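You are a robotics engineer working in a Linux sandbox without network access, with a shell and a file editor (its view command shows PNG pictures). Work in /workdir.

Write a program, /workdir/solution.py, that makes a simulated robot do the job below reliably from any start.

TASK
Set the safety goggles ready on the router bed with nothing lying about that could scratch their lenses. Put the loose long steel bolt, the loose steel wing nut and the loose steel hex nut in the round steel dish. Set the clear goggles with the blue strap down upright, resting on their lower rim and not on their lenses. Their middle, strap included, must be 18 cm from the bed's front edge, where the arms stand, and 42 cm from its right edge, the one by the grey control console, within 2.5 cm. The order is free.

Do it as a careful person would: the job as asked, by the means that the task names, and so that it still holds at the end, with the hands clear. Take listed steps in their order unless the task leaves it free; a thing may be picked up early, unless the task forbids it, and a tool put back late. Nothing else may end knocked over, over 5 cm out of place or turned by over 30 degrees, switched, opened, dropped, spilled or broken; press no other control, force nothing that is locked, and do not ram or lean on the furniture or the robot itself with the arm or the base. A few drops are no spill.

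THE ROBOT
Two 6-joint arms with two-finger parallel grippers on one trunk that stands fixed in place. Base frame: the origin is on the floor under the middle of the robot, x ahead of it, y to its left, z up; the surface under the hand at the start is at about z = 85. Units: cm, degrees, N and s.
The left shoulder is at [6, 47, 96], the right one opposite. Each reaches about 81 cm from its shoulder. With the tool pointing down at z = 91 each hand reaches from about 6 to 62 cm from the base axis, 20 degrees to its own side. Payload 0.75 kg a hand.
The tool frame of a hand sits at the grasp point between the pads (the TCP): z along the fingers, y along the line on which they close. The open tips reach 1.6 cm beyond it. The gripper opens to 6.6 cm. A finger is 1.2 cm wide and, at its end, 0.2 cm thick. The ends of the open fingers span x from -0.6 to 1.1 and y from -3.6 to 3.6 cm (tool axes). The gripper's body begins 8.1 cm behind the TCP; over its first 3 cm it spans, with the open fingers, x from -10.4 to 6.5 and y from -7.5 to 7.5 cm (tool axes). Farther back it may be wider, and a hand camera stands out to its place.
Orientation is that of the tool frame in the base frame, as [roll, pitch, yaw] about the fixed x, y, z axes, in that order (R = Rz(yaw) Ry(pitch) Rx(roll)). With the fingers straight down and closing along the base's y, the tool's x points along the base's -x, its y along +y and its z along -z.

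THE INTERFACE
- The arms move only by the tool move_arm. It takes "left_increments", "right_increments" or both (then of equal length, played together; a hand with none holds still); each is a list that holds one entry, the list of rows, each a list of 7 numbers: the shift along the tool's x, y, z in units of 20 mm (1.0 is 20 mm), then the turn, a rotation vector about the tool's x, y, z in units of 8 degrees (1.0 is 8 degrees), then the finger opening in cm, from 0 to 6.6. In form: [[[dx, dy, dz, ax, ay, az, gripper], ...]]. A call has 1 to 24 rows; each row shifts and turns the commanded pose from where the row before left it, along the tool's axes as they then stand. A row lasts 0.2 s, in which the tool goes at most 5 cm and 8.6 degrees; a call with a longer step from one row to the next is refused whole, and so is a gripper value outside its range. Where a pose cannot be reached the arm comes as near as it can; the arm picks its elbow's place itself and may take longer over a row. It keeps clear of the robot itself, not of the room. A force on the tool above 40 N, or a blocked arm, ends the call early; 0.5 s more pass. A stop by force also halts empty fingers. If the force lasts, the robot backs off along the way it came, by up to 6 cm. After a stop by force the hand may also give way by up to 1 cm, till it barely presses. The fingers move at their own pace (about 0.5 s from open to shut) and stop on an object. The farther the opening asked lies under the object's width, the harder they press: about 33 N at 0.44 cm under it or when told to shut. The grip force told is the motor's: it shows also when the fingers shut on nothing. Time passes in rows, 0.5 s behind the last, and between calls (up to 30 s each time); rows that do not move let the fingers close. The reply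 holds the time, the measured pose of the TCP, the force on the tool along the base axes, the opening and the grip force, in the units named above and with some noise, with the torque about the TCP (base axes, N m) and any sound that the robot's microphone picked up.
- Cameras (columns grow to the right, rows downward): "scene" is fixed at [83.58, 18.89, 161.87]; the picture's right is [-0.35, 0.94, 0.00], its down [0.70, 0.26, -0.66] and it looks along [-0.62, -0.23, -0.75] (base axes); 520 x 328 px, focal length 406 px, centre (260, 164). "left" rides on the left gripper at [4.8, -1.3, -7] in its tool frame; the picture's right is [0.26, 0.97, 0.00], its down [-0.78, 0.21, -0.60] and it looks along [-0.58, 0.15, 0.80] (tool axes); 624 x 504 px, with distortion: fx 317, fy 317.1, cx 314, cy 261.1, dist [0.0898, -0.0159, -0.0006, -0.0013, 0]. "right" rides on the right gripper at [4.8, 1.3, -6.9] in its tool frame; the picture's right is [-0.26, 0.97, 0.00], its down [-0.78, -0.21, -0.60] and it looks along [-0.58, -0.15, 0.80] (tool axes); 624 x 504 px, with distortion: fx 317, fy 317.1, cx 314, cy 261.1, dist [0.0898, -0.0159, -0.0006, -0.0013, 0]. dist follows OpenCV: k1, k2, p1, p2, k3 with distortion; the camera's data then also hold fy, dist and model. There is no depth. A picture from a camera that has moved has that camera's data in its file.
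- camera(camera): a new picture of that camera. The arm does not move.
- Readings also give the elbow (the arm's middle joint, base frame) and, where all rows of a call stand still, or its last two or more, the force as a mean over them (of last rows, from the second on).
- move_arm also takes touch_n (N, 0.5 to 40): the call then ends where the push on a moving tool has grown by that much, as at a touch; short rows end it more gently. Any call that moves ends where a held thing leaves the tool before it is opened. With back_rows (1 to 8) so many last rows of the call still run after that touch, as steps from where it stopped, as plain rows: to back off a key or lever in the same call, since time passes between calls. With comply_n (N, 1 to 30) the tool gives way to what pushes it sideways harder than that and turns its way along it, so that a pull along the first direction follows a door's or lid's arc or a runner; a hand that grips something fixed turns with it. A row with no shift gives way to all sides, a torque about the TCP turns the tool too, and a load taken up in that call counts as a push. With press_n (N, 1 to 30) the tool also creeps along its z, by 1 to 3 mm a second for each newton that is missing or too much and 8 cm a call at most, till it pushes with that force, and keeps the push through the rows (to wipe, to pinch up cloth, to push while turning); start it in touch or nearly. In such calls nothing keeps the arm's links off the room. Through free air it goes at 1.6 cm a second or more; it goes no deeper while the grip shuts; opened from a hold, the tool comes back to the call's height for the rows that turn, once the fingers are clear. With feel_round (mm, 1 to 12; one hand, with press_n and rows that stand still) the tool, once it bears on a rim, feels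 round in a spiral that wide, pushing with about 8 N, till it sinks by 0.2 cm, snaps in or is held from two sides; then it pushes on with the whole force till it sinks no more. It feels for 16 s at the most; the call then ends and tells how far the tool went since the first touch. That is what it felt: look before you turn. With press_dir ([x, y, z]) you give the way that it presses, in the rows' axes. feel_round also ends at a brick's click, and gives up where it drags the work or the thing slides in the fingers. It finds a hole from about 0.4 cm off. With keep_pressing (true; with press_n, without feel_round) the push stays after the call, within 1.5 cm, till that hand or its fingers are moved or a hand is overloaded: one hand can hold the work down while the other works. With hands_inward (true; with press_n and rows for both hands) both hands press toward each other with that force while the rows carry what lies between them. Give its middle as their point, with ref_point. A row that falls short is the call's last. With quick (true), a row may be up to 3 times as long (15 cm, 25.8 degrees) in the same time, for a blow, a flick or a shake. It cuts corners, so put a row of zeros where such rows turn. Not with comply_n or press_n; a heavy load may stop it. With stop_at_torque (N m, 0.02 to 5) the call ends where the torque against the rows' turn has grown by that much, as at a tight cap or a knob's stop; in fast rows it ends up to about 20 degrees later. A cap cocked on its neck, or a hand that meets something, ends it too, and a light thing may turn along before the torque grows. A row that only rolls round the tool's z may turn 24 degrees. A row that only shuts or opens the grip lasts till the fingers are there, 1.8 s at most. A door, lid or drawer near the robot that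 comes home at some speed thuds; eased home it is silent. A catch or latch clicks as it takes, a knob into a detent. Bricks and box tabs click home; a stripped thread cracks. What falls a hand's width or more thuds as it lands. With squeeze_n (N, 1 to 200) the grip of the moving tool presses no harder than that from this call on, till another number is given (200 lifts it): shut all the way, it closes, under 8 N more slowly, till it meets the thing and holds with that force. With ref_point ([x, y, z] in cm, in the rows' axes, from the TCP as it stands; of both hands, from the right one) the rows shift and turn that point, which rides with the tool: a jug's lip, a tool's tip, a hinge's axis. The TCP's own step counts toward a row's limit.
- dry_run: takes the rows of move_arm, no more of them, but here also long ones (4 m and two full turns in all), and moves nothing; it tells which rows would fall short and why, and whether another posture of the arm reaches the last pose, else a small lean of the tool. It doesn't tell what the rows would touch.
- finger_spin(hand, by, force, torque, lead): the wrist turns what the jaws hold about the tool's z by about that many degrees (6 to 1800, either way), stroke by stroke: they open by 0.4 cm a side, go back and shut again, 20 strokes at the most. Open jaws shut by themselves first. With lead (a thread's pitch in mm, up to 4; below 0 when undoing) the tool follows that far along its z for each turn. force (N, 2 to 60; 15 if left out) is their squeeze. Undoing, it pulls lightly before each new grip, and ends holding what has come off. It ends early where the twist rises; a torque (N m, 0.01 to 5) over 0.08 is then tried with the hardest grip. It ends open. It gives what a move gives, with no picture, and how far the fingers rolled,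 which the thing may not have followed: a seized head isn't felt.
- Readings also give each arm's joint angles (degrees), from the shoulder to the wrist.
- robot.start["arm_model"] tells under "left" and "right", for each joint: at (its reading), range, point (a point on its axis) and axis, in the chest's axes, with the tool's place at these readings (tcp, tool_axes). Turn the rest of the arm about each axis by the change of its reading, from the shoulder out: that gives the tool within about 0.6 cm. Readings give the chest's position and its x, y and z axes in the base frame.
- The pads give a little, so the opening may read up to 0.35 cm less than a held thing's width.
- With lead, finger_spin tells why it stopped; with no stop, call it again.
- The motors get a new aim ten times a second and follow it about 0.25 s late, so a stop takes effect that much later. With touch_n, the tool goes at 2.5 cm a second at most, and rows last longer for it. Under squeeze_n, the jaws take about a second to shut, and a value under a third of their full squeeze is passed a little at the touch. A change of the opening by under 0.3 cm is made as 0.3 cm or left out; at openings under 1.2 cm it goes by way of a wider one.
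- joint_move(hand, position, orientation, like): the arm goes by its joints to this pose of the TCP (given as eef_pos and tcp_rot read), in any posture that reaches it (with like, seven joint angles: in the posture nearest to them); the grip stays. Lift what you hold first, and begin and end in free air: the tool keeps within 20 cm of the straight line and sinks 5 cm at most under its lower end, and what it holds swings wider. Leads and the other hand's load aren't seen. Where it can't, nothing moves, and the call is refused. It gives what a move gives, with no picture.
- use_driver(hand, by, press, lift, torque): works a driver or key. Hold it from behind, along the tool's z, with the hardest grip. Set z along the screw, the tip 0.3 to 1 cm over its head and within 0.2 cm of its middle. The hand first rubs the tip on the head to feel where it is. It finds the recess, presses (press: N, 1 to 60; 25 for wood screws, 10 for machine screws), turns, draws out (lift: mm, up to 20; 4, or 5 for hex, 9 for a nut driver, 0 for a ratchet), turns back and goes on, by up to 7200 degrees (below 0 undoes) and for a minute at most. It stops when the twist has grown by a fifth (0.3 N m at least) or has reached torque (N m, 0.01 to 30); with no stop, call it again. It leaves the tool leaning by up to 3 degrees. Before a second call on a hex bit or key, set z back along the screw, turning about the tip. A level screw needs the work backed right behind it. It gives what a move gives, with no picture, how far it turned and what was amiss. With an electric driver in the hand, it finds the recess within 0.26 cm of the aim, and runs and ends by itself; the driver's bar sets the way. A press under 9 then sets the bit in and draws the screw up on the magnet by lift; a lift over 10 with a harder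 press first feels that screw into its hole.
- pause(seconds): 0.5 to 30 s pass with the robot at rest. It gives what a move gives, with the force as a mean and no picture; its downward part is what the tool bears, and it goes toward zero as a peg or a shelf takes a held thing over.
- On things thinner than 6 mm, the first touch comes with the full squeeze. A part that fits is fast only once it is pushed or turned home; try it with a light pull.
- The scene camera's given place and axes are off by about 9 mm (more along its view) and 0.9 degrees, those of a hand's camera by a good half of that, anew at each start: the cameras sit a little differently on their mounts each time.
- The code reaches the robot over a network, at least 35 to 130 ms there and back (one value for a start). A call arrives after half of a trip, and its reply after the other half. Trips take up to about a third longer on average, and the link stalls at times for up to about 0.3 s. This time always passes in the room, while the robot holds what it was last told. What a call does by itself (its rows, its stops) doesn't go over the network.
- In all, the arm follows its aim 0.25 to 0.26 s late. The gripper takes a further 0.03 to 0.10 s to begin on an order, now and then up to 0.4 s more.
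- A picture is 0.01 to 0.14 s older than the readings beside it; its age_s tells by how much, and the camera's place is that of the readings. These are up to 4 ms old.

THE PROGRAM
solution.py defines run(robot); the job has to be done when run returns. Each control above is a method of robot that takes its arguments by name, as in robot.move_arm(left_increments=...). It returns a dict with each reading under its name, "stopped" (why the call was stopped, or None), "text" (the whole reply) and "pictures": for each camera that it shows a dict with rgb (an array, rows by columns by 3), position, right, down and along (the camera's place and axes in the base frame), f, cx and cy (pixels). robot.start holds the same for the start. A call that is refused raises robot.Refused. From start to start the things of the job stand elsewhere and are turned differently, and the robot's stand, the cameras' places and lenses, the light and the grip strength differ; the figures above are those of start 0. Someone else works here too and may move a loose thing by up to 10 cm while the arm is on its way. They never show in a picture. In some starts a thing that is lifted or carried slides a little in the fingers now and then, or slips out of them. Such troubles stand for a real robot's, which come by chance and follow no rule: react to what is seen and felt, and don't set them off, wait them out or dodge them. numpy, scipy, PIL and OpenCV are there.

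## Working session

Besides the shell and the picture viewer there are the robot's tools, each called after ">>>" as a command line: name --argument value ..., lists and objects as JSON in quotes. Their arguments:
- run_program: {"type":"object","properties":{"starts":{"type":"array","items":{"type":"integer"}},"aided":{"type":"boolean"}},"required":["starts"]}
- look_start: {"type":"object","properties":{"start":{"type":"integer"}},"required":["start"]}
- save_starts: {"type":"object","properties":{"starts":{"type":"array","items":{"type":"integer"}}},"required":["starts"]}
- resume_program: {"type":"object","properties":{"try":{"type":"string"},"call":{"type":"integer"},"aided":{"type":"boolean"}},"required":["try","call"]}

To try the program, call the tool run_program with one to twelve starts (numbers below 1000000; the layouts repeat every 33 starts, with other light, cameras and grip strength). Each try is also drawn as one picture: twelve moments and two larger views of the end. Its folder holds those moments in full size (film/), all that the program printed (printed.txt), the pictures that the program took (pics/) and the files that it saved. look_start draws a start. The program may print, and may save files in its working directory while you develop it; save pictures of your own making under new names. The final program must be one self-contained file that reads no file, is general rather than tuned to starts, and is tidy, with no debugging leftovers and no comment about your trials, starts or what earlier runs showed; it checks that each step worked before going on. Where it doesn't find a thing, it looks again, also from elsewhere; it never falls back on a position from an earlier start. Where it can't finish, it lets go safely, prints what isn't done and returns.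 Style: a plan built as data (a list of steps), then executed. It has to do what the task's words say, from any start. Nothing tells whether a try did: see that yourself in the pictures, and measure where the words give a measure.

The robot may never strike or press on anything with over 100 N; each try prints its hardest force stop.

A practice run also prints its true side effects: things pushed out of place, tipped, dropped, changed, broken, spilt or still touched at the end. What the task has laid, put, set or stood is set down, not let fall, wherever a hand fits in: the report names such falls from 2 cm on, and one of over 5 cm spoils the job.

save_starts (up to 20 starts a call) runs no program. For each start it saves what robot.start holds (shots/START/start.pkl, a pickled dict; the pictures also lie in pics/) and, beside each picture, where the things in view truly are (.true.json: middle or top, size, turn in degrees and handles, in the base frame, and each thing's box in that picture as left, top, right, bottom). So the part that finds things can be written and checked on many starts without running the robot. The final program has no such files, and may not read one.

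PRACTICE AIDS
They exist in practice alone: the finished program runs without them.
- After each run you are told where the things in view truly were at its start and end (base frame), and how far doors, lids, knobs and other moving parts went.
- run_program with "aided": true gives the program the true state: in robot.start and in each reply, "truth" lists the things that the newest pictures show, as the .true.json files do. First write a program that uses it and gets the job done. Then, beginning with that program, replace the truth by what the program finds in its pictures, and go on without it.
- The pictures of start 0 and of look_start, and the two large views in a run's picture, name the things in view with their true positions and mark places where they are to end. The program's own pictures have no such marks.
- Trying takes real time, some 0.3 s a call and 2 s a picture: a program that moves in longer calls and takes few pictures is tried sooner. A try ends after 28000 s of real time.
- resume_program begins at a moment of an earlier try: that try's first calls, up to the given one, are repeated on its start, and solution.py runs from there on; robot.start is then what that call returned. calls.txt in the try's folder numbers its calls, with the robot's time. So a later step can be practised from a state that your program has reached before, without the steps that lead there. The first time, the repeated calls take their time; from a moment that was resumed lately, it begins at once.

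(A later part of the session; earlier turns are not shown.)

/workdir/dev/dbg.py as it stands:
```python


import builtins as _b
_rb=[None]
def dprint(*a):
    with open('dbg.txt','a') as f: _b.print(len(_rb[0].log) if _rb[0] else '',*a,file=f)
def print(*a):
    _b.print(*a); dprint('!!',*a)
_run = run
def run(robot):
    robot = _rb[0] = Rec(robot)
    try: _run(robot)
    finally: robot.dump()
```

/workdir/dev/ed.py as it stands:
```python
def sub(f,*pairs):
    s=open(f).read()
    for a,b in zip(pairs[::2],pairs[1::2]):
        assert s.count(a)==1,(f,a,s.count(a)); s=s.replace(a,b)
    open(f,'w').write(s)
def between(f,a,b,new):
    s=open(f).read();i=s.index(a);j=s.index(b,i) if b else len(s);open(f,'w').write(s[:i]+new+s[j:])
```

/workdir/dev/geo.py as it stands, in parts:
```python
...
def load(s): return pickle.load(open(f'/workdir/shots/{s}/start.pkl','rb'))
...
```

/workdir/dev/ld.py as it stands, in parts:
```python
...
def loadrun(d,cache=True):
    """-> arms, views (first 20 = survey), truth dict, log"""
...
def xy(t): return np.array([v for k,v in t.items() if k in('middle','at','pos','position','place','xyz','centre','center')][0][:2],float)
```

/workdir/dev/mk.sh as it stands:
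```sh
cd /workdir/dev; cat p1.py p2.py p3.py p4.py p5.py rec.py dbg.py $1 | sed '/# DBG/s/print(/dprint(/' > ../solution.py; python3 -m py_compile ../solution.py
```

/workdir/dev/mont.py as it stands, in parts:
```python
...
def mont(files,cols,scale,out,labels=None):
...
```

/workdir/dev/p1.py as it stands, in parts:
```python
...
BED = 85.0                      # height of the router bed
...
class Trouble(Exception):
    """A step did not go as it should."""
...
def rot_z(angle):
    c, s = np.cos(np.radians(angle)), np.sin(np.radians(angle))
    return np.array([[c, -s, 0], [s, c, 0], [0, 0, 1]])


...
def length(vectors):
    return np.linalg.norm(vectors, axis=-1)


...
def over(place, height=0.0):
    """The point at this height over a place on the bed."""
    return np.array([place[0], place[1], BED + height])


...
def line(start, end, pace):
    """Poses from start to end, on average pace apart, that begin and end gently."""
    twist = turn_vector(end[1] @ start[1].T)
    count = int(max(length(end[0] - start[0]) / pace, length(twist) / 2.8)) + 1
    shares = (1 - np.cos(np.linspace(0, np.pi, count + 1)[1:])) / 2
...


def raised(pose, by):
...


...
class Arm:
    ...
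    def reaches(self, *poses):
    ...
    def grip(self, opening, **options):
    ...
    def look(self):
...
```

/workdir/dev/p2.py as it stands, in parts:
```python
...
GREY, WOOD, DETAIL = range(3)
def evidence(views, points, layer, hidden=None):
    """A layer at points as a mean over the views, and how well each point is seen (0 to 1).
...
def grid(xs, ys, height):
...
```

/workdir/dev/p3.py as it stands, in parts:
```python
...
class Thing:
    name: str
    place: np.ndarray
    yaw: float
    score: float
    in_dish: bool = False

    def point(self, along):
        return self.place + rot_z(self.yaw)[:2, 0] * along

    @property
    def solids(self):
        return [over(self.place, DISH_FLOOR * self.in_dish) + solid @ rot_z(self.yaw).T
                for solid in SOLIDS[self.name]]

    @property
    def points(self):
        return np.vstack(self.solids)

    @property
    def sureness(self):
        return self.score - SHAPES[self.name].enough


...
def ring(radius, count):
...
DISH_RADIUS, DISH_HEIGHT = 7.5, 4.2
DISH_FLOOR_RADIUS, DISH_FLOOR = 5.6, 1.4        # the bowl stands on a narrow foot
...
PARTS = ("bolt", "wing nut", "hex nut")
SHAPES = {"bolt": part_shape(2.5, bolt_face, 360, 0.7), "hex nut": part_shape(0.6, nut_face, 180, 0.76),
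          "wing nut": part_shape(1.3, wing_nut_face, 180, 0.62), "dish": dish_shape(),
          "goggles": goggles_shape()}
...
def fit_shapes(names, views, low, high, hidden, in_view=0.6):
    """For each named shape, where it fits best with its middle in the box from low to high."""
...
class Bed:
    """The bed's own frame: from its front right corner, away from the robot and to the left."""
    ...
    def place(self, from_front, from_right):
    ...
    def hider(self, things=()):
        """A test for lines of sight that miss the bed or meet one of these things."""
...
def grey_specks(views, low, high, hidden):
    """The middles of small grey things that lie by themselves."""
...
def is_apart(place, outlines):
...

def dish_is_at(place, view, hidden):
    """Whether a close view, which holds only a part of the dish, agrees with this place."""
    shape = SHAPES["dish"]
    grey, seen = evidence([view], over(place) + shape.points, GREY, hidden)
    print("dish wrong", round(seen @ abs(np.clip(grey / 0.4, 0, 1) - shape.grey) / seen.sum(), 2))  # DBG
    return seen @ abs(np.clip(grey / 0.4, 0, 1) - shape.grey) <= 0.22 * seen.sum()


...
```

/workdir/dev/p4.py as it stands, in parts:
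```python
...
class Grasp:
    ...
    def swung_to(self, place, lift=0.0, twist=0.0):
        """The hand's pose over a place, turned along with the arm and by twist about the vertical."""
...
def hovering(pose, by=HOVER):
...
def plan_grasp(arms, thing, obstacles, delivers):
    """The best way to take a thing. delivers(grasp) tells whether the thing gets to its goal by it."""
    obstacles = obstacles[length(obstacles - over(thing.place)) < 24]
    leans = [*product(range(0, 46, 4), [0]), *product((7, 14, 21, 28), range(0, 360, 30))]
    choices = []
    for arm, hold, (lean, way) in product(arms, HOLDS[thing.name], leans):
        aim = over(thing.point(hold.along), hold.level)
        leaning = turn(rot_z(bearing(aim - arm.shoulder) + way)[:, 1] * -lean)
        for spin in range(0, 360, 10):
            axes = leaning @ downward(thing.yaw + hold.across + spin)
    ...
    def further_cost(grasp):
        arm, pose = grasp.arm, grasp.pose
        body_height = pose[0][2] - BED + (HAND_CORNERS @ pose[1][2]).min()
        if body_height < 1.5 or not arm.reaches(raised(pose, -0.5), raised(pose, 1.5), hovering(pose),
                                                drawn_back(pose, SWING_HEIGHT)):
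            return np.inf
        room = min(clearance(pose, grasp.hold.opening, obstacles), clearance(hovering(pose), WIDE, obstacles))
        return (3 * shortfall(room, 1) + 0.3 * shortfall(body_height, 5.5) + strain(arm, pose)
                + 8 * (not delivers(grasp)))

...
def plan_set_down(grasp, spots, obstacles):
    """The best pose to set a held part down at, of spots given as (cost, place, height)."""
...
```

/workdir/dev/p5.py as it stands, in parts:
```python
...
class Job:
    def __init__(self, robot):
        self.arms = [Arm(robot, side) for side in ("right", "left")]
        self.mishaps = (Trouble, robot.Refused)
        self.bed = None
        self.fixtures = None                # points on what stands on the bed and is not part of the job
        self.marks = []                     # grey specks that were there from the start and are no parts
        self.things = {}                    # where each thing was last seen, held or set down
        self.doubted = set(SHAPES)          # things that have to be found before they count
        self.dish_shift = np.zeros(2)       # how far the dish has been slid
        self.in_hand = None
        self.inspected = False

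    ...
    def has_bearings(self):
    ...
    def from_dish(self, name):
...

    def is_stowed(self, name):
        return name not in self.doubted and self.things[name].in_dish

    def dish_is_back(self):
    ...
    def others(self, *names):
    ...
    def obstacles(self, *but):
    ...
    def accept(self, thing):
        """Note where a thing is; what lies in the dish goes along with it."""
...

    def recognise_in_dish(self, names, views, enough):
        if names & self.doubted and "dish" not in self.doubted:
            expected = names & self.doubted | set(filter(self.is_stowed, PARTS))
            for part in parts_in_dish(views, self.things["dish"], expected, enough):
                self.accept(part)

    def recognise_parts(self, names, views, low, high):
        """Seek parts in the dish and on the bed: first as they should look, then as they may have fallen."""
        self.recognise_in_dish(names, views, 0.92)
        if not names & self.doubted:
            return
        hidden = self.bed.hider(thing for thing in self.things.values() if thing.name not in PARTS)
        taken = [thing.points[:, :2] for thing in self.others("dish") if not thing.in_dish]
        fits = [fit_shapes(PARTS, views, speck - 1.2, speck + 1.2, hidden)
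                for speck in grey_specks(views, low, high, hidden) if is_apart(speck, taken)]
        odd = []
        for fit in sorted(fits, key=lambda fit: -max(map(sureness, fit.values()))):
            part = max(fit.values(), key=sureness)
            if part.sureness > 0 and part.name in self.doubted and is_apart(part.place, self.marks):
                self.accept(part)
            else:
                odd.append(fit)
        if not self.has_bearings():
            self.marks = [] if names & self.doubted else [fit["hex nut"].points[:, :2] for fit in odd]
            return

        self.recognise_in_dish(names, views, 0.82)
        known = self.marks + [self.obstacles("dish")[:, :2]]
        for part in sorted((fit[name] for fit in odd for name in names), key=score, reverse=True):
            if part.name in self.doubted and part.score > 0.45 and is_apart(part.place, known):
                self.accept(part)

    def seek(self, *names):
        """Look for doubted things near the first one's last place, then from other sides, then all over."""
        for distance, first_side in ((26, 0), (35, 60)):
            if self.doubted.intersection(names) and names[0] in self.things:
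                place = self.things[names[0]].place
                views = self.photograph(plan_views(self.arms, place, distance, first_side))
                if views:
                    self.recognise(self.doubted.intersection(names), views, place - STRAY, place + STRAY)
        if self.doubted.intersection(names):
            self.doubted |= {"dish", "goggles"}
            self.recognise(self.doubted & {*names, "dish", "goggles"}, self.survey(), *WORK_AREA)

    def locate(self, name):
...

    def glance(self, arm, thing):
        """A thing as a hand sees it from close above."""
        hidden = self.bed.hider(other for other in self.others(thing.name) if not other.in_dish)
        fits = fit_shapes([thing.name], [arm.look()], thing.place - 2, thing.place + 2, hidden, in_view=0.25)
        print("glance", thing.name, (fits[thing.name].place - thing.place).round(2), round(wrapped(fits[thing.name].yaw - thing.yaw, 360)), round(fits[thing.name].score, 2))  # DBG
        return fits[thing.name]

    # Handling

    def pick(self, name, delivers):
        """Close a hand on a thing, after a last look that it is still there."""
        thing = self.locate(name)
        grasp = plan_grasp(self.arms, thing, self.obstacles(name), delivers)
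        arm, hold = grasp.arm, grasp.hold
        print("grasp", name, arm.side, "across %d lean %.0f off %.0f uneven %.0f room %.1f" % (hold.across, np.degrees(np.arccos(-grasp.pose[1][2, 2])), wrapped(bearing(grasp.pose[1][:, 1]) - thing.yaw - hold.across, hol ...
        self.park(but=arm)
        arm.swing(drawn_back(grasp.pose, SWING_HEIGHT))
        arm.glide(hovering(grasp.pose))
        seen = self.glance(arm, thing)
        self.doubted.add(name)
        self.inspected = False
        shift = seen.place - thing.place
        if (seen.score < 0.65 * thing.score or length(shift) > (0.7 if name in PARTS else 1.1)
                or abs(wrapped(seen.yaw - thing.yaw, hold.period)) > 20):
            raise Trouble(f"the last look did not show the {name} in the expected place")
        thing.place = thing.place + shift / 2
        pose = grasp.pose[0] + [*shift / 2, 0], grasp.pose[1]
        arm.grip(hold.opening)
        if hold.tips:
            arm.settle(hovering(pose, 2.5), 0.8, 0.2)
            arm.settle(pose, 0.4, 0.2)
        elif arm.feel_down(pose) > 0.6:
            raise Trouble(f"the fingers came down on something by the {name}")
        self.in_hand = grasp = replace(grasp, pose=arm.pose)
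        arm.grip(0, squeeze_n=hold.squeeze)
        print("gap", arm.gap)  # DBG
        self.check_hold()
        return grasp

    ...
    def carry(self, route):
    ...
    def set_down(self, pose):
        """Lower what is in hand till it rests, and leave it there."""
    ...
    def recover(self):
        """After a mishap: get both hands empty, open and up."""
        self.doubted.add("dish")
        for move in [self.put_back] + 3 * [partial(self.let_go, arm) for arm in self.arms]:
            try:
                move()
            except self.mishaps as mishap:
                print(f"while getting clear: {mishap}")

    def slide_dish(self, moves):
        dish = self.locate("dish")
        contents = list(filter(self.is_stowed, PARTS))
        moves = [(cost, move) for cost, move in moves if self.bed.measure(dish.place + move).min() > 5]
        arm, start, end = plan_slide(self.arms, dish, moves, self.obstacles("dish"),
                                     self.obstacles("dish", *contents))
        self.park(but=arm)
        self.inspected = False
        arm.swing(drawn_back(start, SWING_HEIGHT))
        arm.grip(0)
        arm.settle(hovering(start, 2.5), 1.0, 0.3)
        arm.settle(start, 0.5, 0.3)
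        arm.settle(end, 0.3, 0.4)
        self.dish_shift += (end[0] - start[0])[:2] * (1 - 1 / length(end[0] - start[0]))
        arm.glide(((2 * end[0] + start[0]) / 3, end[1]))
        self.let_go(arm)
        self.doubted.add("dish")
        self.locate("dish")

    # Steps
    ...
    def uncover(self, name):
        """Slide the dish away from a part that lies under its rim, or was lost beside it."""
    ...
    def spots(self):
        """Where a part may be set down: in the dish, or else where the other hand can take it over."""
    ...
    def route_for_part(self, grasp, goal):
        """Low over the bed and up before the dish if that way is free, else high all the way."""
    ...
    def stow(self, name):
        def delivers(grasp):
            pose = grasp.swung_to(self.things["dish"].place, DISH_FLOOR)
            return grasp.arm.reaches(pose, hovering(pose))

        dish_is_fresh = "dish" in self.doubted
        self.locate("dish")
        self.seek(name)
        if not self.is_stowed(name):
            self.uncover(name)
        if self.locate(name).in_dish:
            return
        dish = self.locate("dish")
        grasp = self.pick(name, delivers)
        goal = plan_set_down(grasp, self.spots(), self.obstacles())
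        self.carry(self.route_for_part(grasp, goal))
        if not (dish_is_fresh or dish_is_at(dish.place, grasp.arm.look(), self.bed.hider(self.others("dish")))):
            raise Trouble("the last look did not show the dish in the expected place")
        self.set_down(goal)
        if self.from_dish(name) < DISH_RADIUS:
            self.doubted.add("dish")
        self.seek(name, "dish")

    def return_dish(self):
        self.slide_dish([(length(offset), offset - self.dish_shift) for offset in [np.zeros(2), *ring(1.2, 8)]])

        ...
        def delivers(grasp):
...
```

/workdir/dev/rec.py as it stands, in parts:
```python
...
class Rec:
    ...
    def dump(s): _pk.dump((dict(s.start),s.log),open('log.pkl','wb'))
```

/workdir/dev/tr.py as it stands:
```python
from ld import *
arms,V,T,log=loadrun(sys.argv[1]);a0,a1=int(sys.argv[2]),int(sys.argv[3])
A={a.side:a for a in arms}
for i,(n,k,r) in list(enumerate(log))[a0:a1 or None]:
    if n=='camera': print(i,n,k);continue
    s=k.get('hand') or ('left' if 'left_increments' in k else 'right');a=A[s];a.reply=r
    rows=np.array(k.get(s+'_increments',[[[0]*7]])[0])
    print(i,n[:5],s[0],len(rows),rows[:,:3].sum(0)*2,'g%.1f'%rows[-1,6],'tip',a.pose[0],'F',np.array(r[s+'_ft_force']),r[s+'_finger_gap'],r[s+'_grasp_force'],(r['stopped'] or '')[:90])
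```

View /workdir/dev/o.png

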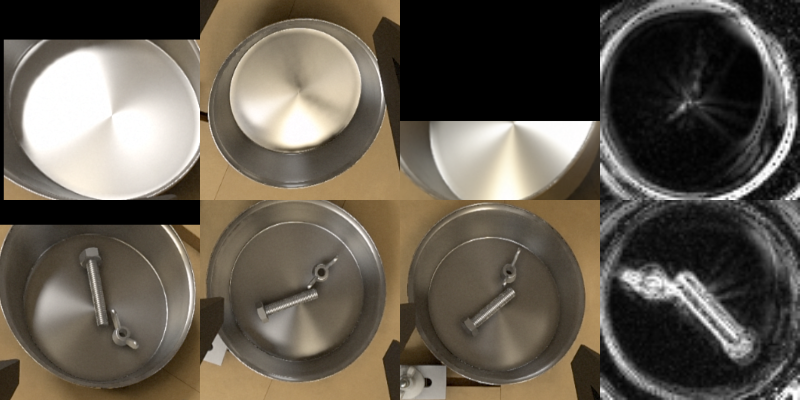

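```bash
cd /workdir/dev; python3 - <<'EOF'
from ed import *
between('p3.py','def dish_is_at',None,'''def has_moved(dish, view, hidden):
    """Whether a close view, which holds a part of the dish at most, is at odds with its place."""
    shape = SHAPES["dish"]
    grey, seen = evidence([view], over(dish.place) + shape.points, GREY, hidden)
    wrong = seen * abs(np.clip(grey / 0.4, 0, 1) - shape.grey)
    print("dish wrong", round(wrong.sum() / (seen.sum() + 1e-6), 2), round(seen.mean(), 2))  # DBG
    return wrong.mean() > 0.22 * max(seen.mean(), 0.1)


class DishFloor:
    """What stands out from the dish's smooth floor."""
    STEP = 0.15

    def __init__(self, views, dish):
        def hidden(view, sight, _):
            def radius_at(height):
                slope = sight[:, :2] / sight[:, 2:]
                return length(view.place[:2] + slope * (BED + height - view.place[2]) - dish.place)
            return (radius_at(DISH_FLOOR) > DISH_FLOOR_RADIUS - 0.3) | (radius_at(DISH_HEIGHT) > DISH_RADIUS - 0.7)

        offsets = np.arange(-6, 6.01, self.STEP)
        points = grid(dish.place[0] + offsets, dish.place[1] + offsets, DISH_FLOOR + 0.9)
        detail, seen = evidence(views, points, DETAIL, hidden)
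        self.places = points[..., :2]
        bare = np.interp(length(self.places - dish.place), [0.5, 1.2, 4.2, 5.6], [0.26, 0.15, 0.15, 0.26])
        self.detail = np.float32(np.clip((ndimage.grey_closing(detail, 3) - bare) / 0.35, 0, 1) * seen)

    def fit(self, name, area):
        """Where a part fits best in an area of the floor."""
        shape, fits = SHAPES[name], []
        for yaw in shape.yaws:
            face = shape.points[shape.grey] @ rot_z(yaw).T
            kernel = np.histogram2d(face[:, 0], face[:, 1], np.arange(-22.5, 23) * self.STEP)[0] / len(face)
            cover = cv2.filter2D(self.detail * area, -1, ndimage.gaussian_filter(kernel, 1),
                                 borderType=cv2.BORDER_CONSTANT)
            fits.append(Thing(name, self.places.reshape(-1, 2)[cover.argmax()], yaw, cover.max(), True))
        return max(fits, key=score)

    def fit_near(self, part):
        return self.fit(part.name, KDTree(part.face).query(self.places)[0] < 1.3)

    def fit_together(self, names):
        """Where the named parts fit best, side by side."""
        def fit_in_turn(order):
            area = np.ones(self.detail.shape, bool)
            for name in order:
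                part = self.fit(name, area)
                area &= KDTree(part.face).query(self.places)[0] > MARGIN
                yield part
        return max(map(list, map(fit_in_turn, permutations(names))), key=lambda parts: min(map(score, parts)))


''')
sub('p3.py','''    @property
    def sureness''','''    @property
    def face(self):
        shape = SHAPES[self.name]
        return self.place + (shape.points[shape.grey] @ rot_z(self.yaw).T)[:, :2]

    @property
    def sureness''')
EOF
cat > col2.py <<'EOF'
from ld import *
out=pickle.load(open('ds2.pkl','rb')) if os.path.exists('ds2.pkl') else []
N={'bolt':'bolt','wing nut':'wing nut','nut':'hex nut'}
for d in sorted(sum([glob.glob('/workdir/runs/'+g) for g in sys.argv[1:]],[])):
    arms,V,T,log=loadrun(d)
    bed=Bed(V[:20])
    sets=[[]];i=0
    for n,k,r in log:
        if n=='camera': sets[-1].append(V[i]); i+=1
        elif n=='move_arm' and sets[-1]: sets.append([])
    gs=[]
    for s in sets:
        if len(s)>=3 and len(s)!=20: gs.append(s[:3])
        if len(s)>=6 and len(s) not in(20,23): gs.append(s[3:6])
        if len(s)>=20: gs.append(s[-20:])
    for s in gs[:14]:
        tt=[t for v in s for t in v.truth or []]
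        c=[xy(t) for t in tt if t['name']=='steel parts dish']
        if not c: continue
        c=c[0];dish=fit_shapes(['dish'],s,c-1,c+1,bed.hider())['dish']
        if dish.score>.8:
            inside={N[t['name']]:Thing(N[t['name']],xy(t)-c+dish.place,t['yaw'],1,True) for t in tt if t['name'] in N and length(xy(t)-c)<6 and t['centre'][2]>86.4}
            out.append((d[-11:],len(s),inside,dish,DishFloor(s,dish)))
        for v in s: v.__dict__.pop('layers',None)
pickle.dump(out,open('ds2.pkl','wb'))
EOF
python3 col2.py '009*' '01[012]*' >/dev/null; cat > e22.py <<'EOF'
from ld import *
import ld
D=pickle.load(open('ds2.pkl','rb'))
r=lambda x:round(float(x),2)
ip=sorted((r(F.fit_near(t).score),n,k,t.name) for n,k,inside,dish,F in D for t in inside.values());print(len(ip),ip[:8])
for ld.MARGIN in(.45,.6,.8):
    tr=[];fa=[]
    for n,k,inside,dish,F in D:
        if inside: tr.append((r(min(map(score,F.fit_together(inside)))),n,k,len(inside)))
        for x in set(PARTS)-set(inside): fa.append((r(min(map(score,F.fit_together({x,*inside})))),n,k,len(inside),x))
    print(ld.MARGIN,len(tr),sorted(tr)[:7]);print(len(fa),sorted(fa)[-7:])
EOF
python3 e22.py
```

```text
348 [(0.0, '/010_start0', 3, 'wing nut'), (0.01, '/010_start6', 3, 'wing nut'), (0.01, '011_start14', 3, 'wing nut'), (0.82, '011_start21', 3, 'wing nut'), (0.91, '011_start20', 3, 'wing nut'), (0.95, '011_start12', 3, 'wing nut'), (0.95, '012_start26', 3, 'wing nut'), (0.96, '011_start13', 3, 'wing nut')]
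0.45 168 [(0.01, '/010_start6', 3, 1), (0.08, '/010_start0', 3, 1), (0.45, '011_start14', 3, 2), (0.84, '011_start21', 3, 1), (0.9, '012_start28', 3, 2), (0.9, '012_start28', 3, 3), (0.9, '012_start28', 3, 3)]
312 [(0.75, '012_start32', 3, 2, 'hex nut'), (0.76, '011_start16', 3, 2, 'hex nut'), (0.77, '012_start28', 3, 2, 'hex nut'), (0.78, '012_start28', 20, 1, 'hex nut'), (0.8, '012_start11', 3, 0, 'wing nut'), (0.84, '011_start21', 3, 1, 'hex nut'), (0.86, '012_start28', 3, 0, 'wing nut')]
0.6 168 [(0.01, '/010_start6', 3, 1), (0.08, '/010_start0', 3, 1), (0.43, '011_start14', 3, 2), (0.84, '011_start21', 3, 1), (0.86, '012_start28', 3, 2), (0.87, '012_start28', 3, 3), (0.88, '012_start28', 3, 3)]
312 [(0.74, '011_start21', 3, 2, 'hex nut'), (0.75, '012_start28', 3, 2, 'hex nut'), (0.76, '011_start16', 3, 2, 'hex nut'), (0.76, '012_start28', 20, 1, 'hex nut'), (0.8, '012_start11', 3, 0, 'wing nut'), (0.84, '011_start21', 3, 1, 'hex nut'), (0.86, '012_start28', 3, 0, 'wing nut')]
0.8 168 [(0.01, '/010_start6', 3, 1), (0.08, '/010_start0', 3, 1), (0.39, '011_start14', 3, 2), (0.81, '012_start28', 3, 2), (0.83, '012_start28', 3, 3), (0.83, '012_start28', 3, 3), (0.84, '011_start21', 3, 1)]
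312 [(0.71, '012_start28', 3, 2, 'hex nut'), (0.72, '012_start28', 3, 0, 'bolt'), (0.72, '012_start28', 20, 1, 'hex nut'), (0.76, '011_start16', 3, 2, 'hex nut'), (0.8, '012_start11', 3, 0, 'wing nut'), (0.84, '011_start21', 3, 1, 'hex nut'), (0.86, '012_start28', 3, 0, 'wing nut')]
```

```bash
cd /workdir/dev; cat > e24.py <<'EOF'
from ld import *
import ld
D=pickle.load(open('ds2.pkl','rb'));ld.MARGIN=.55
ims=[];lab=[]
for n,k,inside,dish,F in D:
    if n[-2:] not in('28','21','11','16','32'): continue
    w=max([F.fit_together({x,*inside}) for x in set(PARTS)-set(inside)],key=lambda p:min(map(score,p)),default=None)
    if w and min(map(score,w))>.72:
        im=cv2.cvtColor(np.uint8(255*F.detail),cv2.COLOR_GRAY2BGR)
        for t in w:
            c=np.int32((t.face-F.places[0,0])/.15+.5).clip(0,80); im[c[:,0],c[:,1],PARTS.index(t.name)]=0
        ims.append(im);lab.append('%.2f %s n%d'%(min(map(score,w)),n[-2:],len(inside)))
mont(ims[:12],6,2,'o.png',lab)
EOF
python3 e24.py
```

```text
(no output)
```

View /workdir/dev/o.png

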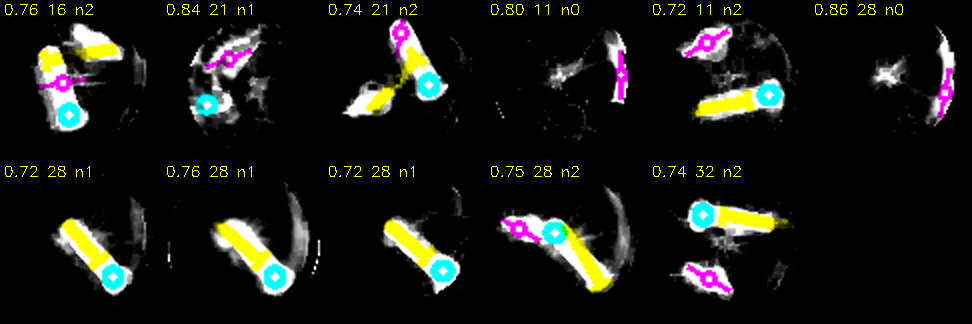

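```bash
cd /workdir/dev; python3 - <<'EOF'
from ed import *
between('p3.py','        def hidden(view, sight, _):','        offsets = np.arange(-6, 6.01, self.STEP)','''        def hidden(view, sight, _):
            slope = sight[:, :2] / sight[:, 2:]
            at_floor, at_rim = (length(view.place[:2] + slope * (BED + height - view.place[2]) - dish.place)
                                for height in (DISH_FLOOR, DISH_HEIGHT))
            return (length(slope) > 0.7) | (at_floor > DISH_FLOOR_RADIUS - 0.6) | (at_rim > DISH_RADIUS - 1)

''')
sub('e22.py','(.45,.6,.8)','(.55,)')
EOF
rm ds2.pkl; python3 col2.py '009*' '01[012]*' >/dev/null; python3 e22.py
```

```text
348 [(0.0, '/010_start0', 3, 'wing nut'), (0.0, '/010_start6', 3, 'wing nut'), (0.0, '011_start14', 3, 'wing nut'), (0.0, '011_start15', 3, 'wing nut'), (0.0, '011_start20', 3, 'wing nut'), (0.0, '011_start21', 3, 'wing nut'), (0.0, '012_start11', 3, 'wing nut'), (0.0, '012_start22', 3, 'wing nut')]
0.55 168 [(0.0, '/010_start0', 3, 1), (0.0, '/010_start6', 3, 1), (0.0, '011_start14', 3, 2), (0.0, '011_start20', 3, 1), (0.01, '011_start15', 3, 1), (0.01, '011_start21', 3, 1), (0.02, '012_start11', 3, 1)]
312 [(0.75, '012_start28', 3, 2, 'hex nut'), (0.76, '/010_start9', 20, 0, 'hex nut'), (0.76, '011_start16', 3, 2, 'hex nut'), (0.76, '012_start28', 20, 1, 'hex nut'), (0.77, '012_start27', 20, 0, 'hex nut'), (0.8, '012_start28', 20, 0, 'wing nut'), (0.82, '012_start28', 20, 0, 'hex nut')]
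```

```bash
cd /workdir/dev; python3 - <<'EOF'
from ed import *
sub('p3.py','[0.5, 1.2, 4.2, 5.6], [0.26, 0.15, 0.15, 0.26]','[0.5, 1.4, 4.2, 5.6], [0.34, 0.15, 0.15, 0.26]','> MARGIN','> 0.55')
sub('e22.py','print(len(ip),ip[:8])','print([x[0] for x in ip[:30]])','sorted(tr)[:7]','[x[0] for x in sorted(tr)[:30]]')
sub('p4.py','"""The best way to take a thing. delivers(grasp) tells whether the thing gets to its goal by it."""','"""The best way to take a thing. delivers(grasp) tells how well, from 0 to 1, it suits the thing\'s goal."""','8 * (not delivers(grasp))','8 * (1 - delivers(grasp))')
between('p5.py','    def recognise_in_dish','    def seek','''    def recognise_parts(self, names, views, low, high):
        """Seek parts by their shapes on the bed, then in the dish, then in any new speck: they may have tipped."""
        hidden = self.bed.hider(thing for thing in self.things.values() if thing.name not in PARTS)
        known = self.marks + [thing.points[:, :2] for thing in self.others("dish") if not thing.in_dish]
        fits = [fit_shapes(PARTS, views, speck - 1.2, speck + 1.2, hidden)
                for speck in grey_specks(views, low, high, hidden) if is_apart(speck, known)]
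        odd = []
        for fit in sorted(fits, key=lambda fit: -max(map(sureness, fit.values()))):
            part = max(fit.values(), key=sureness)
            if (part.sureness > 0.07 if part.name in self.in_dish() else
                    part.sureness > 0 and part.name in self.doubted):
                self.accept(part)
            else:
                odd.append(fit)
        if not self.has_bearings():
            self.marks = [] if names & self.doubted else [fit["hex nut"].face for fit in odd]
            return

        if names & self.doubted and "dish" not in self.doubted:
            floor = DishFloor(views, self.things["dish"])
            for name in names & self.doubted & self.in_dish():
                part = floor.fit_near(self.things[name])
                if part.score > 0.85:
                    self.accept(part)
            if names & self.doubted:
                parts = floor.fit_together(names & self.doubted | self.in_dish())
                print("together", len(parts), round(min(map(score, parts)), 2))  # DBG
                if min(map(score, parts)) > 0.83:
                    for part in parts:
                        self.accept(part)

        for part in sorted((fit[name] for fit in odd for name in names), key=score, reverse=True):
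            print("odd", part.name, part.place.round(1), round(part.score, 2))  # DBG
            if (part.name in self.doubted - self.in_dish() and part.score > 0.45
                    and is_apart(part.place, [self.obstacles("dish")[:, :2]])):
                self.accept(part)

''')
sub('p5.py','''    def is_stowed(self, name):
        return name not in self.doubted and self.things[name].in_dish
''','''    def in_dish(self):
        return {name for name, thing in self.things.items() if thing.in_dish}

    def is_stowed(self, name):
        return name in self.in_dish() - self.doubted
''',
'''        self.in_hand = None
        self.inspected''','''        self.queried = np.full(2, np.inf)   # the dish's place when a close look last spoke against it
        self.in_hand = None
        self.inspected''',
'''        seen = self.glance(arm, thing)
''','''        view = arm.look()
        self.check_dish(view)
        seen = self.glance(view, thing)
''',
'def glance(self, arm, thing)','def glance(self, view, thing)','[arm.look()], thing.place - 2','[view], thing.place - 2',
'''    # Handling
''','''    def check_dish(self, view):
        """Have the dish sought if a close view speaks against its place, but only once for each place."""
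        dish = self.things.get("dish")
        if (dish and length(dish.place - self.queried) > 1
                and has_moved(dish, view, self.bed.hider(self.others("dish", *self.in_dish())))):
            self.queried = dish.place
            raise Trouble("a close look did not show the dish in the expected place")

    # Handling
''',
'contents = list(filter(self.is_stowed, PARTS))\n        moves','moves','self.obstacles("dish", *contents)','self.obstacles("dish", *self.in_dish())',
'        self.dish_shift += (end[0] - start[0])[:2] * (1 - 1 / length(end[0] - start[0]))\n','',
'''        self.doubted.add("dish")
        self.locate("dish")

''','''        self.doubted.add("dish")
        self.dish_shift += self.locate("dish").place - dish.place

''',
'''            pose = grasp.swung_to(self.things["dish"].place, DISH_FLOOR)
            return grasp.arm.reaches(pose, hovering(pose))
''','''            poses = [grasp.swung_to(place, DISH_FLOOR) for place in self.things["dish"].place + ring(3, 6)]
            return np.mean([grasp.arm.reaches(raised(pose, -0.5), hovering(pose)) for pose in poses])
''')
between('p5.py','        dish_is_fresh =','    def return_dish','''        self.locate("dish")
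        self.seek(name)
        if name not in self.in_dish():
            self.uncover(name)
        if self.locate(name).in_dish:
            return
        self.locate("dish")
        grasp = self.pick(name, delivers)
        goal = plan_set_down(grasp, self.spots(), self.obstacles())
        self.carry(self.route_for_part(grasp, goal))
        self.check_dish(grasp.arm.look())
        self.set_down(goal)
        if self.from_dish(name) < DISH_RADIUS:
            self.things[name].in_dish = True
            self.doubted.add("dish")
        self.seek(name, "dish")

''')
EOF
rm ds2.pkl; python3 col2.py '009*' '01[012]*' >/dev/null; python3 e22.py; sh mk.sh; python3 tr.py 012_start28 160 170;python3 tr.py 012_start28 384 391
```

```text
[0.0, 0.0, 0.0, 0.0, 0.0, 0.0, 0.0, 0.0, 0.15, 0.81, 0.82, 0.95, 0.95, 0.95, 0.95, 0.95, 0.95, 0.95, 0.96, 0.96, 0.96, 0.96, 0.96, 0.96, 0.97, 0.97, 0.97, 0.97, 0.97, 0.97]
0.55 168 [0.0, 0.0, 0.0, 0.0, 0.01, 0.01, 0.02, 0.02, 0.81, 0.86, 0.89, 0.9, 0.91, 0.92, 0.93, 0.95, 0.95, 0.95, 0.95, 0.95, 0.95, 0.95, 0.95, 0.95, 0.96, 0.96, 0.96, 0.96, 0.96, 0.97]
312 [(0.73, '011_start18', 3, 1, 'hex nut'), (0.73, '012_start31', 3, 2, 'hex nut'), (0.74, '012_start28', 3, 2, 'hex nut'), (0.74, '012_start32', 3, 2, 'hex nut'), (0.75, '/010_start1', 3, 2, 'hex nut'), (0.76, '011_start16', 3, 2, 'hex nut'), (0.76, '012_start28', 20, 1, 'hex nut')]
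160 joint l 1 [0 0 0] g0.0 tip [ 30.19   9.46 109.23] F [  6.6 -21.5   8.4] 6.6 0.2 
161 camera {'camera': 'left'}
162 joint l 1 [0 0 0] g0.0 tip [49.49 17.05 98.22] F [-0.3 -0.3  5.5] 6.6 0.1 
163 move_ l 3 [0. 0. 0.] g0.0 tip [49.48 16.99 98.06] F [ 3.  -2.8  5.4] 0.0 26.0 
164 move_ l 9 [-0.56  0.65  8.46] g0.0 tip [52.24 15.29 89.95] F [-13.8   9.8   0.3] 0.0 25.1 
165 move_ l 6 [-0.04  0.04  2.66] g0.0 tip [53.   14.62 87.57] F [-15.1   9.5   1.4] 0.0 25.4 
166 move_ l 23 [-6.17  0.71  2.43] g0.0 tip [58.84 11.23 87.46] F [-27.9  17.9  -1.2] 0.0 25.8 
167 move_ l 2 [ 1.24 -0.62 -3.01] g0.0 tip [56.84 12.36 87.44] F [ 24.1 -15.5  -0.1] 0.0 25.9 
168 move_ l 3 [0. 0. 0.] g0.8 tip [56.8  12.36 87.38] F [14.2 -9.3 -4.8] 0.81 0.1 
169 move_ l 14 [ -0.12  -0.71 -11.84] g0.8 tip [53.43 14.63 98.33] F [ 4.5 -1.8 -7.3] 0.81 0.1 
384 move_ l 9 [-0.87  0.6   9.43] g0.0 tip [45.66 19.64 90.06] F [-10.7   7.7   2.4] 0.0 26.3 
385 move_ l 6 [-0.09  0.21  2.9 ] g0.0 tip [47.15 19.   87.74] F [-9.8  5.9  2.4] 0.0 26.1 
386 move_ l 1 [ 0.83 -0.36  0.13] g0.0 tip [46.85 19.   87.4 ] F [ 2.2 -0.1  2.2] 0.0 26.2 
387 move_ l 22 [-0.55 -6.65  0.18] g0.0 tip [44.41 13.61 87.68] F [-7.7 14.   0.7] 0.0 25.5 
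388 move_ l 3 [ 0.26 -0.55  0.13] g0.0 tip [44.19 13.33 87.61] F [-4.1  9.4  5. ] 0.0 25.6 
389 move_ l 2 [-0.87  2.89 -1.47] g0.0 tip [45.01 15.05 87.44] F [ 13.1 -11.6  -3.3] 0.0 25.7 
390 move_ l 3 [0. 0. 0.] g0.8 tip [45.   15.05 87.39] F [ 8.5 -8.  -5.8] 0.81 0.0 
```

>>> run_program --starts '[28,26]' --aided true

```text
start 28: the program ran to its end; ended at 358 s after 260 calls; force stops 0; side effects: none; picture: runs/013_start28/film.png
truly, at the start (base frame, cm): bolt middle [36.0, 34.2, 85.9], turned -113.0 degrees; steel parts dish middle [43.0, 12.0, 87.1], turned 176.0 degrees; wing nut middle [53.4, 3.8, 86.0], turned 82.0 degrees; nut middle [43.5, 37.8, 85.4], turned -97.0 degrees; safety goggles middle [42.0, -8.0, 88.7], turned 0.0 degrees; router bed front strip top [39.8, 6.0, 85.0], turned -90.0 degrees; locating pin middle [56.0, -7.5, 87.6], turned -90.0 degrees; tool setter pad middle [57.0, -14.0, 86.8], slid to -0.0 (shut 0.0, open 0.3); locating pin middle [59.0, -7.5, 87.6], turned -90.0 degrees; tool setter middle [57.0, -14.0, 85.8], turned -90.0 degrees; wing nut middle [60.9, 22.1, 87.6], turned -90.0 degrees; hold-down clamp middle [61.1, 22.1, 86.0], turned 91.0 degrees; pin block middle [60.5, -7.5, 86.0], turned -90.0 degrees; clamp bolt middle [60.9, 22.1, 86.3], turned -90.0 degrees; locating pin middle [62.0, -7.5, 87.6], turned -90.0 degrees; engraving router bit middle [58.8, -20.5, 87.3], turned -90.0 degrees
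truly, at the end (base frame, cm): bolt middle [41.5, 12.8, 87.2], turned -132.0 degrees; steel parts dish middle [43.0, 12.0, 87.1], turned 176.0 degrees; wing nut middle [45.7, 10.4, 87.4], turned 101.0 degrees; nut middle [43.1, 9.0, 86.8], turned -111.0 degrees; safety goggles middle [45.0, -24.9, 88.7], turned -3.0 degrees; router bed front strip top [39.8, 6.0, 85.0], turned -90.0 degrees; power switch middle [58.5, -60.5, 90.9], turned to 0.0 degrees (shut 0.0, open 90.0); program dial middle [58.5, -51.5, 90.9], turned to 180.0 degrees (shut 0.0, open 180.0); down jog key middle [56.6, -45.8, 90.3], slid to -0.0 (shut 0.0, open 0.3); right jog key middle [59.5, -43.0, 90.3], slid to -0.0 (shut 0.0, open 0.3); up jog key middle [62.2, -45.8, 90.3], slid to -0.0 (shut 0.0, open 0.3); back jog key middle [62.0, -40.3, 90.3], slid to -0.0 (shut 0.0, open 0.3); pause key middle [65.8, -52.2, 90.3], slid to -0.0 (shut 0.0, open 0.3); emergency stop button middle [67.2, -60.5, 92.0], slid to 0.0 (shut 0.0, open 0.8); home key middle [64.9, -40.3, 90.3], slid to -0.0 (shut 0.0, open 0.3); start key middle [69.0, -52.2, 90.3], slid to -0.0 (shut 0.0, open 0.3)
truly, parts that move: tool setter pad slides from 0 (shut) to 3 (open) mm: -0 at the start, -0 to -0 on the way, -0 at the end; emergency stop button slides from 0 (shut) to 8 (open) mm: 0 at the start, 0 to 0 on the way, 0 at the end; pause key slides from 0 (shut) to 3 (open) mm: -0 at the start, -0 to -0 on the way, -0 at the end; up jog key slides from 0 (shut) to 3 (open) mm: -0 at the start, -0 to -0 on the way, -0 at the end; right jog key slides from 0 (shut) to 3 (open) mm: -0 at the start, -0 to -0 on the way, -0 at the end; forward jog key slides from 0 (shut) to 3 (open) mm: -0 at the start, -0 to -0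 on the way, -0 at the end; down jog key slides from 0 (shut) to 3 (open) mm: -0 at the start, -0 to -0 on the way, -0 at the end; left jog key slides from 0 (shut) to 3 (open) mm: -0 at the start, -0 to -0 on the way, -0 at the end
calibrated on 892 matches, to 0.32 px
put the bolt in the dish: the left arm stopped: stopped in row 9 (left hand): the held thing left the tool; the commanded pose is now the measured one
put the hex nut in the dish: the last look did not show the hex nut in the expected place
all done

start 26: the program ran to its end; ended at 372 s after 255 calls; force stops 0; side effects: none; picture: runs/013_start26/film.png
truly, at the start (base frame, cm): bolt middle [31.3, 14.6, 85.9], turned -129.0 degrees; steel parts dish middle [41.1, -0.4, 87.1], turned -1.0 degrees; wing nut middle [59.1, 3.5, 86.0], turned -28.0 degrees; nut middle [47.8, 15.8, 85.4], turned 96.0 degrees; safety goggles middle [42.7, -18.3, 88.7], turned 180.0 degrees; router bed front strip top [39.8, -4.0, 85.0], turned -90.0 degrees; locating pin middle [56.0, -17.5, 87.6], turned -90.0 degrees; locating pin middle [59.0, -17.5, 87.6], turned -90.0 degrees; tool setter pad middle [57.0, -24.0, 86.8], slid to -0.0 (shut 0.0, open 0.3); tool setter middle [57.0, -24.0, 85.8], turned -90.0 degrees; wing nut middle [60.9, 12.1, 87.6], turned -90.0 degrees; pin block middle [60.5, -17.5, 86.0], turned -90.0 degrees; hold-down clamp middle [61.1, 12.1, 86.0], turned 91.0 degrees; locating pin middle [62.0, -17.5, 87.6], turned -90.0 degrees; clamp bolt middle [60.9, 12.1, 86.3], turned -90.0 degrees; engraving router bit middle [58.8, -30.5, 87.3], turned -90.0 degrees
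truly, at the end (base frame, cm): bolt middle [38.8, 1.6, 87.1], turned -144.0 degrees; steel parts dish middle [41.1, -0.4, 87.1], turned -1.0 degrees; wing nut middle [41.1, -3.3, 87.4], turned -63.0 degrees; nut middle [43.7, 1.3, 86.8], turned 76.0 degrees; safety goggles middle [44.9, -35.1, 88.7], turned 179.0 degrees; router bed front strip top [39.8, -4.0, 85.0], turned -90.0 degrees; down jog key middle [56.6, -55.8, 90.3], slid to -0.0 (shut 0.0, open 0.3); forward jog key middle [57.0, -50.3, 90.3], slid to -0.0 (shut 0.0, open 0.3); program dial middle [58.5, -61.5, 90.9], turned to 180.0 degrees (shut 0.0, open 180.0); right jog key middle [59.5, -53.0, 90.3], slid to -0.0 (shut 0.0, open 0.3); left jog key middle [59.5, -47.6, 90.3], slid to -0.0 (shut 0.0, open 0.3); power switch middle [58.5, -70.5, 90.9], turned to 0.0 degrees (shut 0.0, open 90.0); up jog key middle [62.2, -55.8, 90.3], slid to -0.0 (shut 0.0, open 0.3); back jog key middle [62.0, -50.3, 90.3], slid to -0.0 (shut 0.0, open 0.3); home key middle [64.9, -50.3, 90.3], slid to -0.0 (shut 0.0, open 0.3); pause key middle [65.8, -62.2, 90.3], slid to -0.0 (shut 0.0, open 0.3)
truly, parts that move: tool setter pad slides from 0 (shut) to 3 (open) mm: -0 at the start, -0 to -0 on the way, -0 at the end; power switch turns from 0 (shut) to 90 (open) degrees: 0 at the start, 0 to 0 on the way, 0 at the end; program dial turns from 0 (shut) to 180 (open) degrees: 180 at the start, 180 to 180 on the way, 180 at the end; down jog key slides from 0 (shut) to 3 (open) mm: -0 at the start, -0 to -0 on the way, -0 at the end; emergency stop button slides from 0 (shut) to 8 (open) mm: 0 at the start, 0 to 0 on the way, 0 at the end; right jog key slides from 0 (shut) to 3 (open) mm: -0 at the start,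 -0 to -0 on the way, -0 at the end; forward jog key slides from 0 (shut) to 3 (open) mm: -0 at the start, -0 to -0 on the way, -0 at the end; pause key slides from 0 (shut) to 3 (open) mm: -0 at the start, -0 to -0 on the way, -0 at the end
calibrated on 1059 matches, to 0.24 px
put the bolt in the dish: the left arm stopped: stopped in row 8 (left hand): the held thing left the tool; the commanded pose is now the measured one
all done
```

```bash
cd /workdir/dev; cat > inj.py <<'EOF'


# dev only: let each part go once close to the dish's rim, to practise the recovery
_carry=Job.carry; _done=set()
def _c(self,route):
    g=self.in_hand; n=g.thing.name
    if n in _done or n=='goggles': return _carry(self,route)
    _done.add(n); c=self.things['dish'].place
    D=np.random.default_rng(int(abs(g.thing.place.sum())*1000)).uniform(7.2,9.2)
    path=[(i,p) for i,(a,b) in enumerate(zip(route,route[1:])) for p in line(a,b,0.1)]
    i,p=next(((i,p) for i,p in path if length(p[0][:2]-c)<D),path[-1])
    _carry(self,route[:i+1]+[p]); g.arm.grip(g.arm.gap+1.5); g.arm.grip(0)
    raise Trouble('practice drop at %.1f'%D)
Job.carry=_c
EOF
```

```text
(no output)
```

```bash
cd /workdir/dev; sh mk.sh inj.py
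```

```text
(no output)
```

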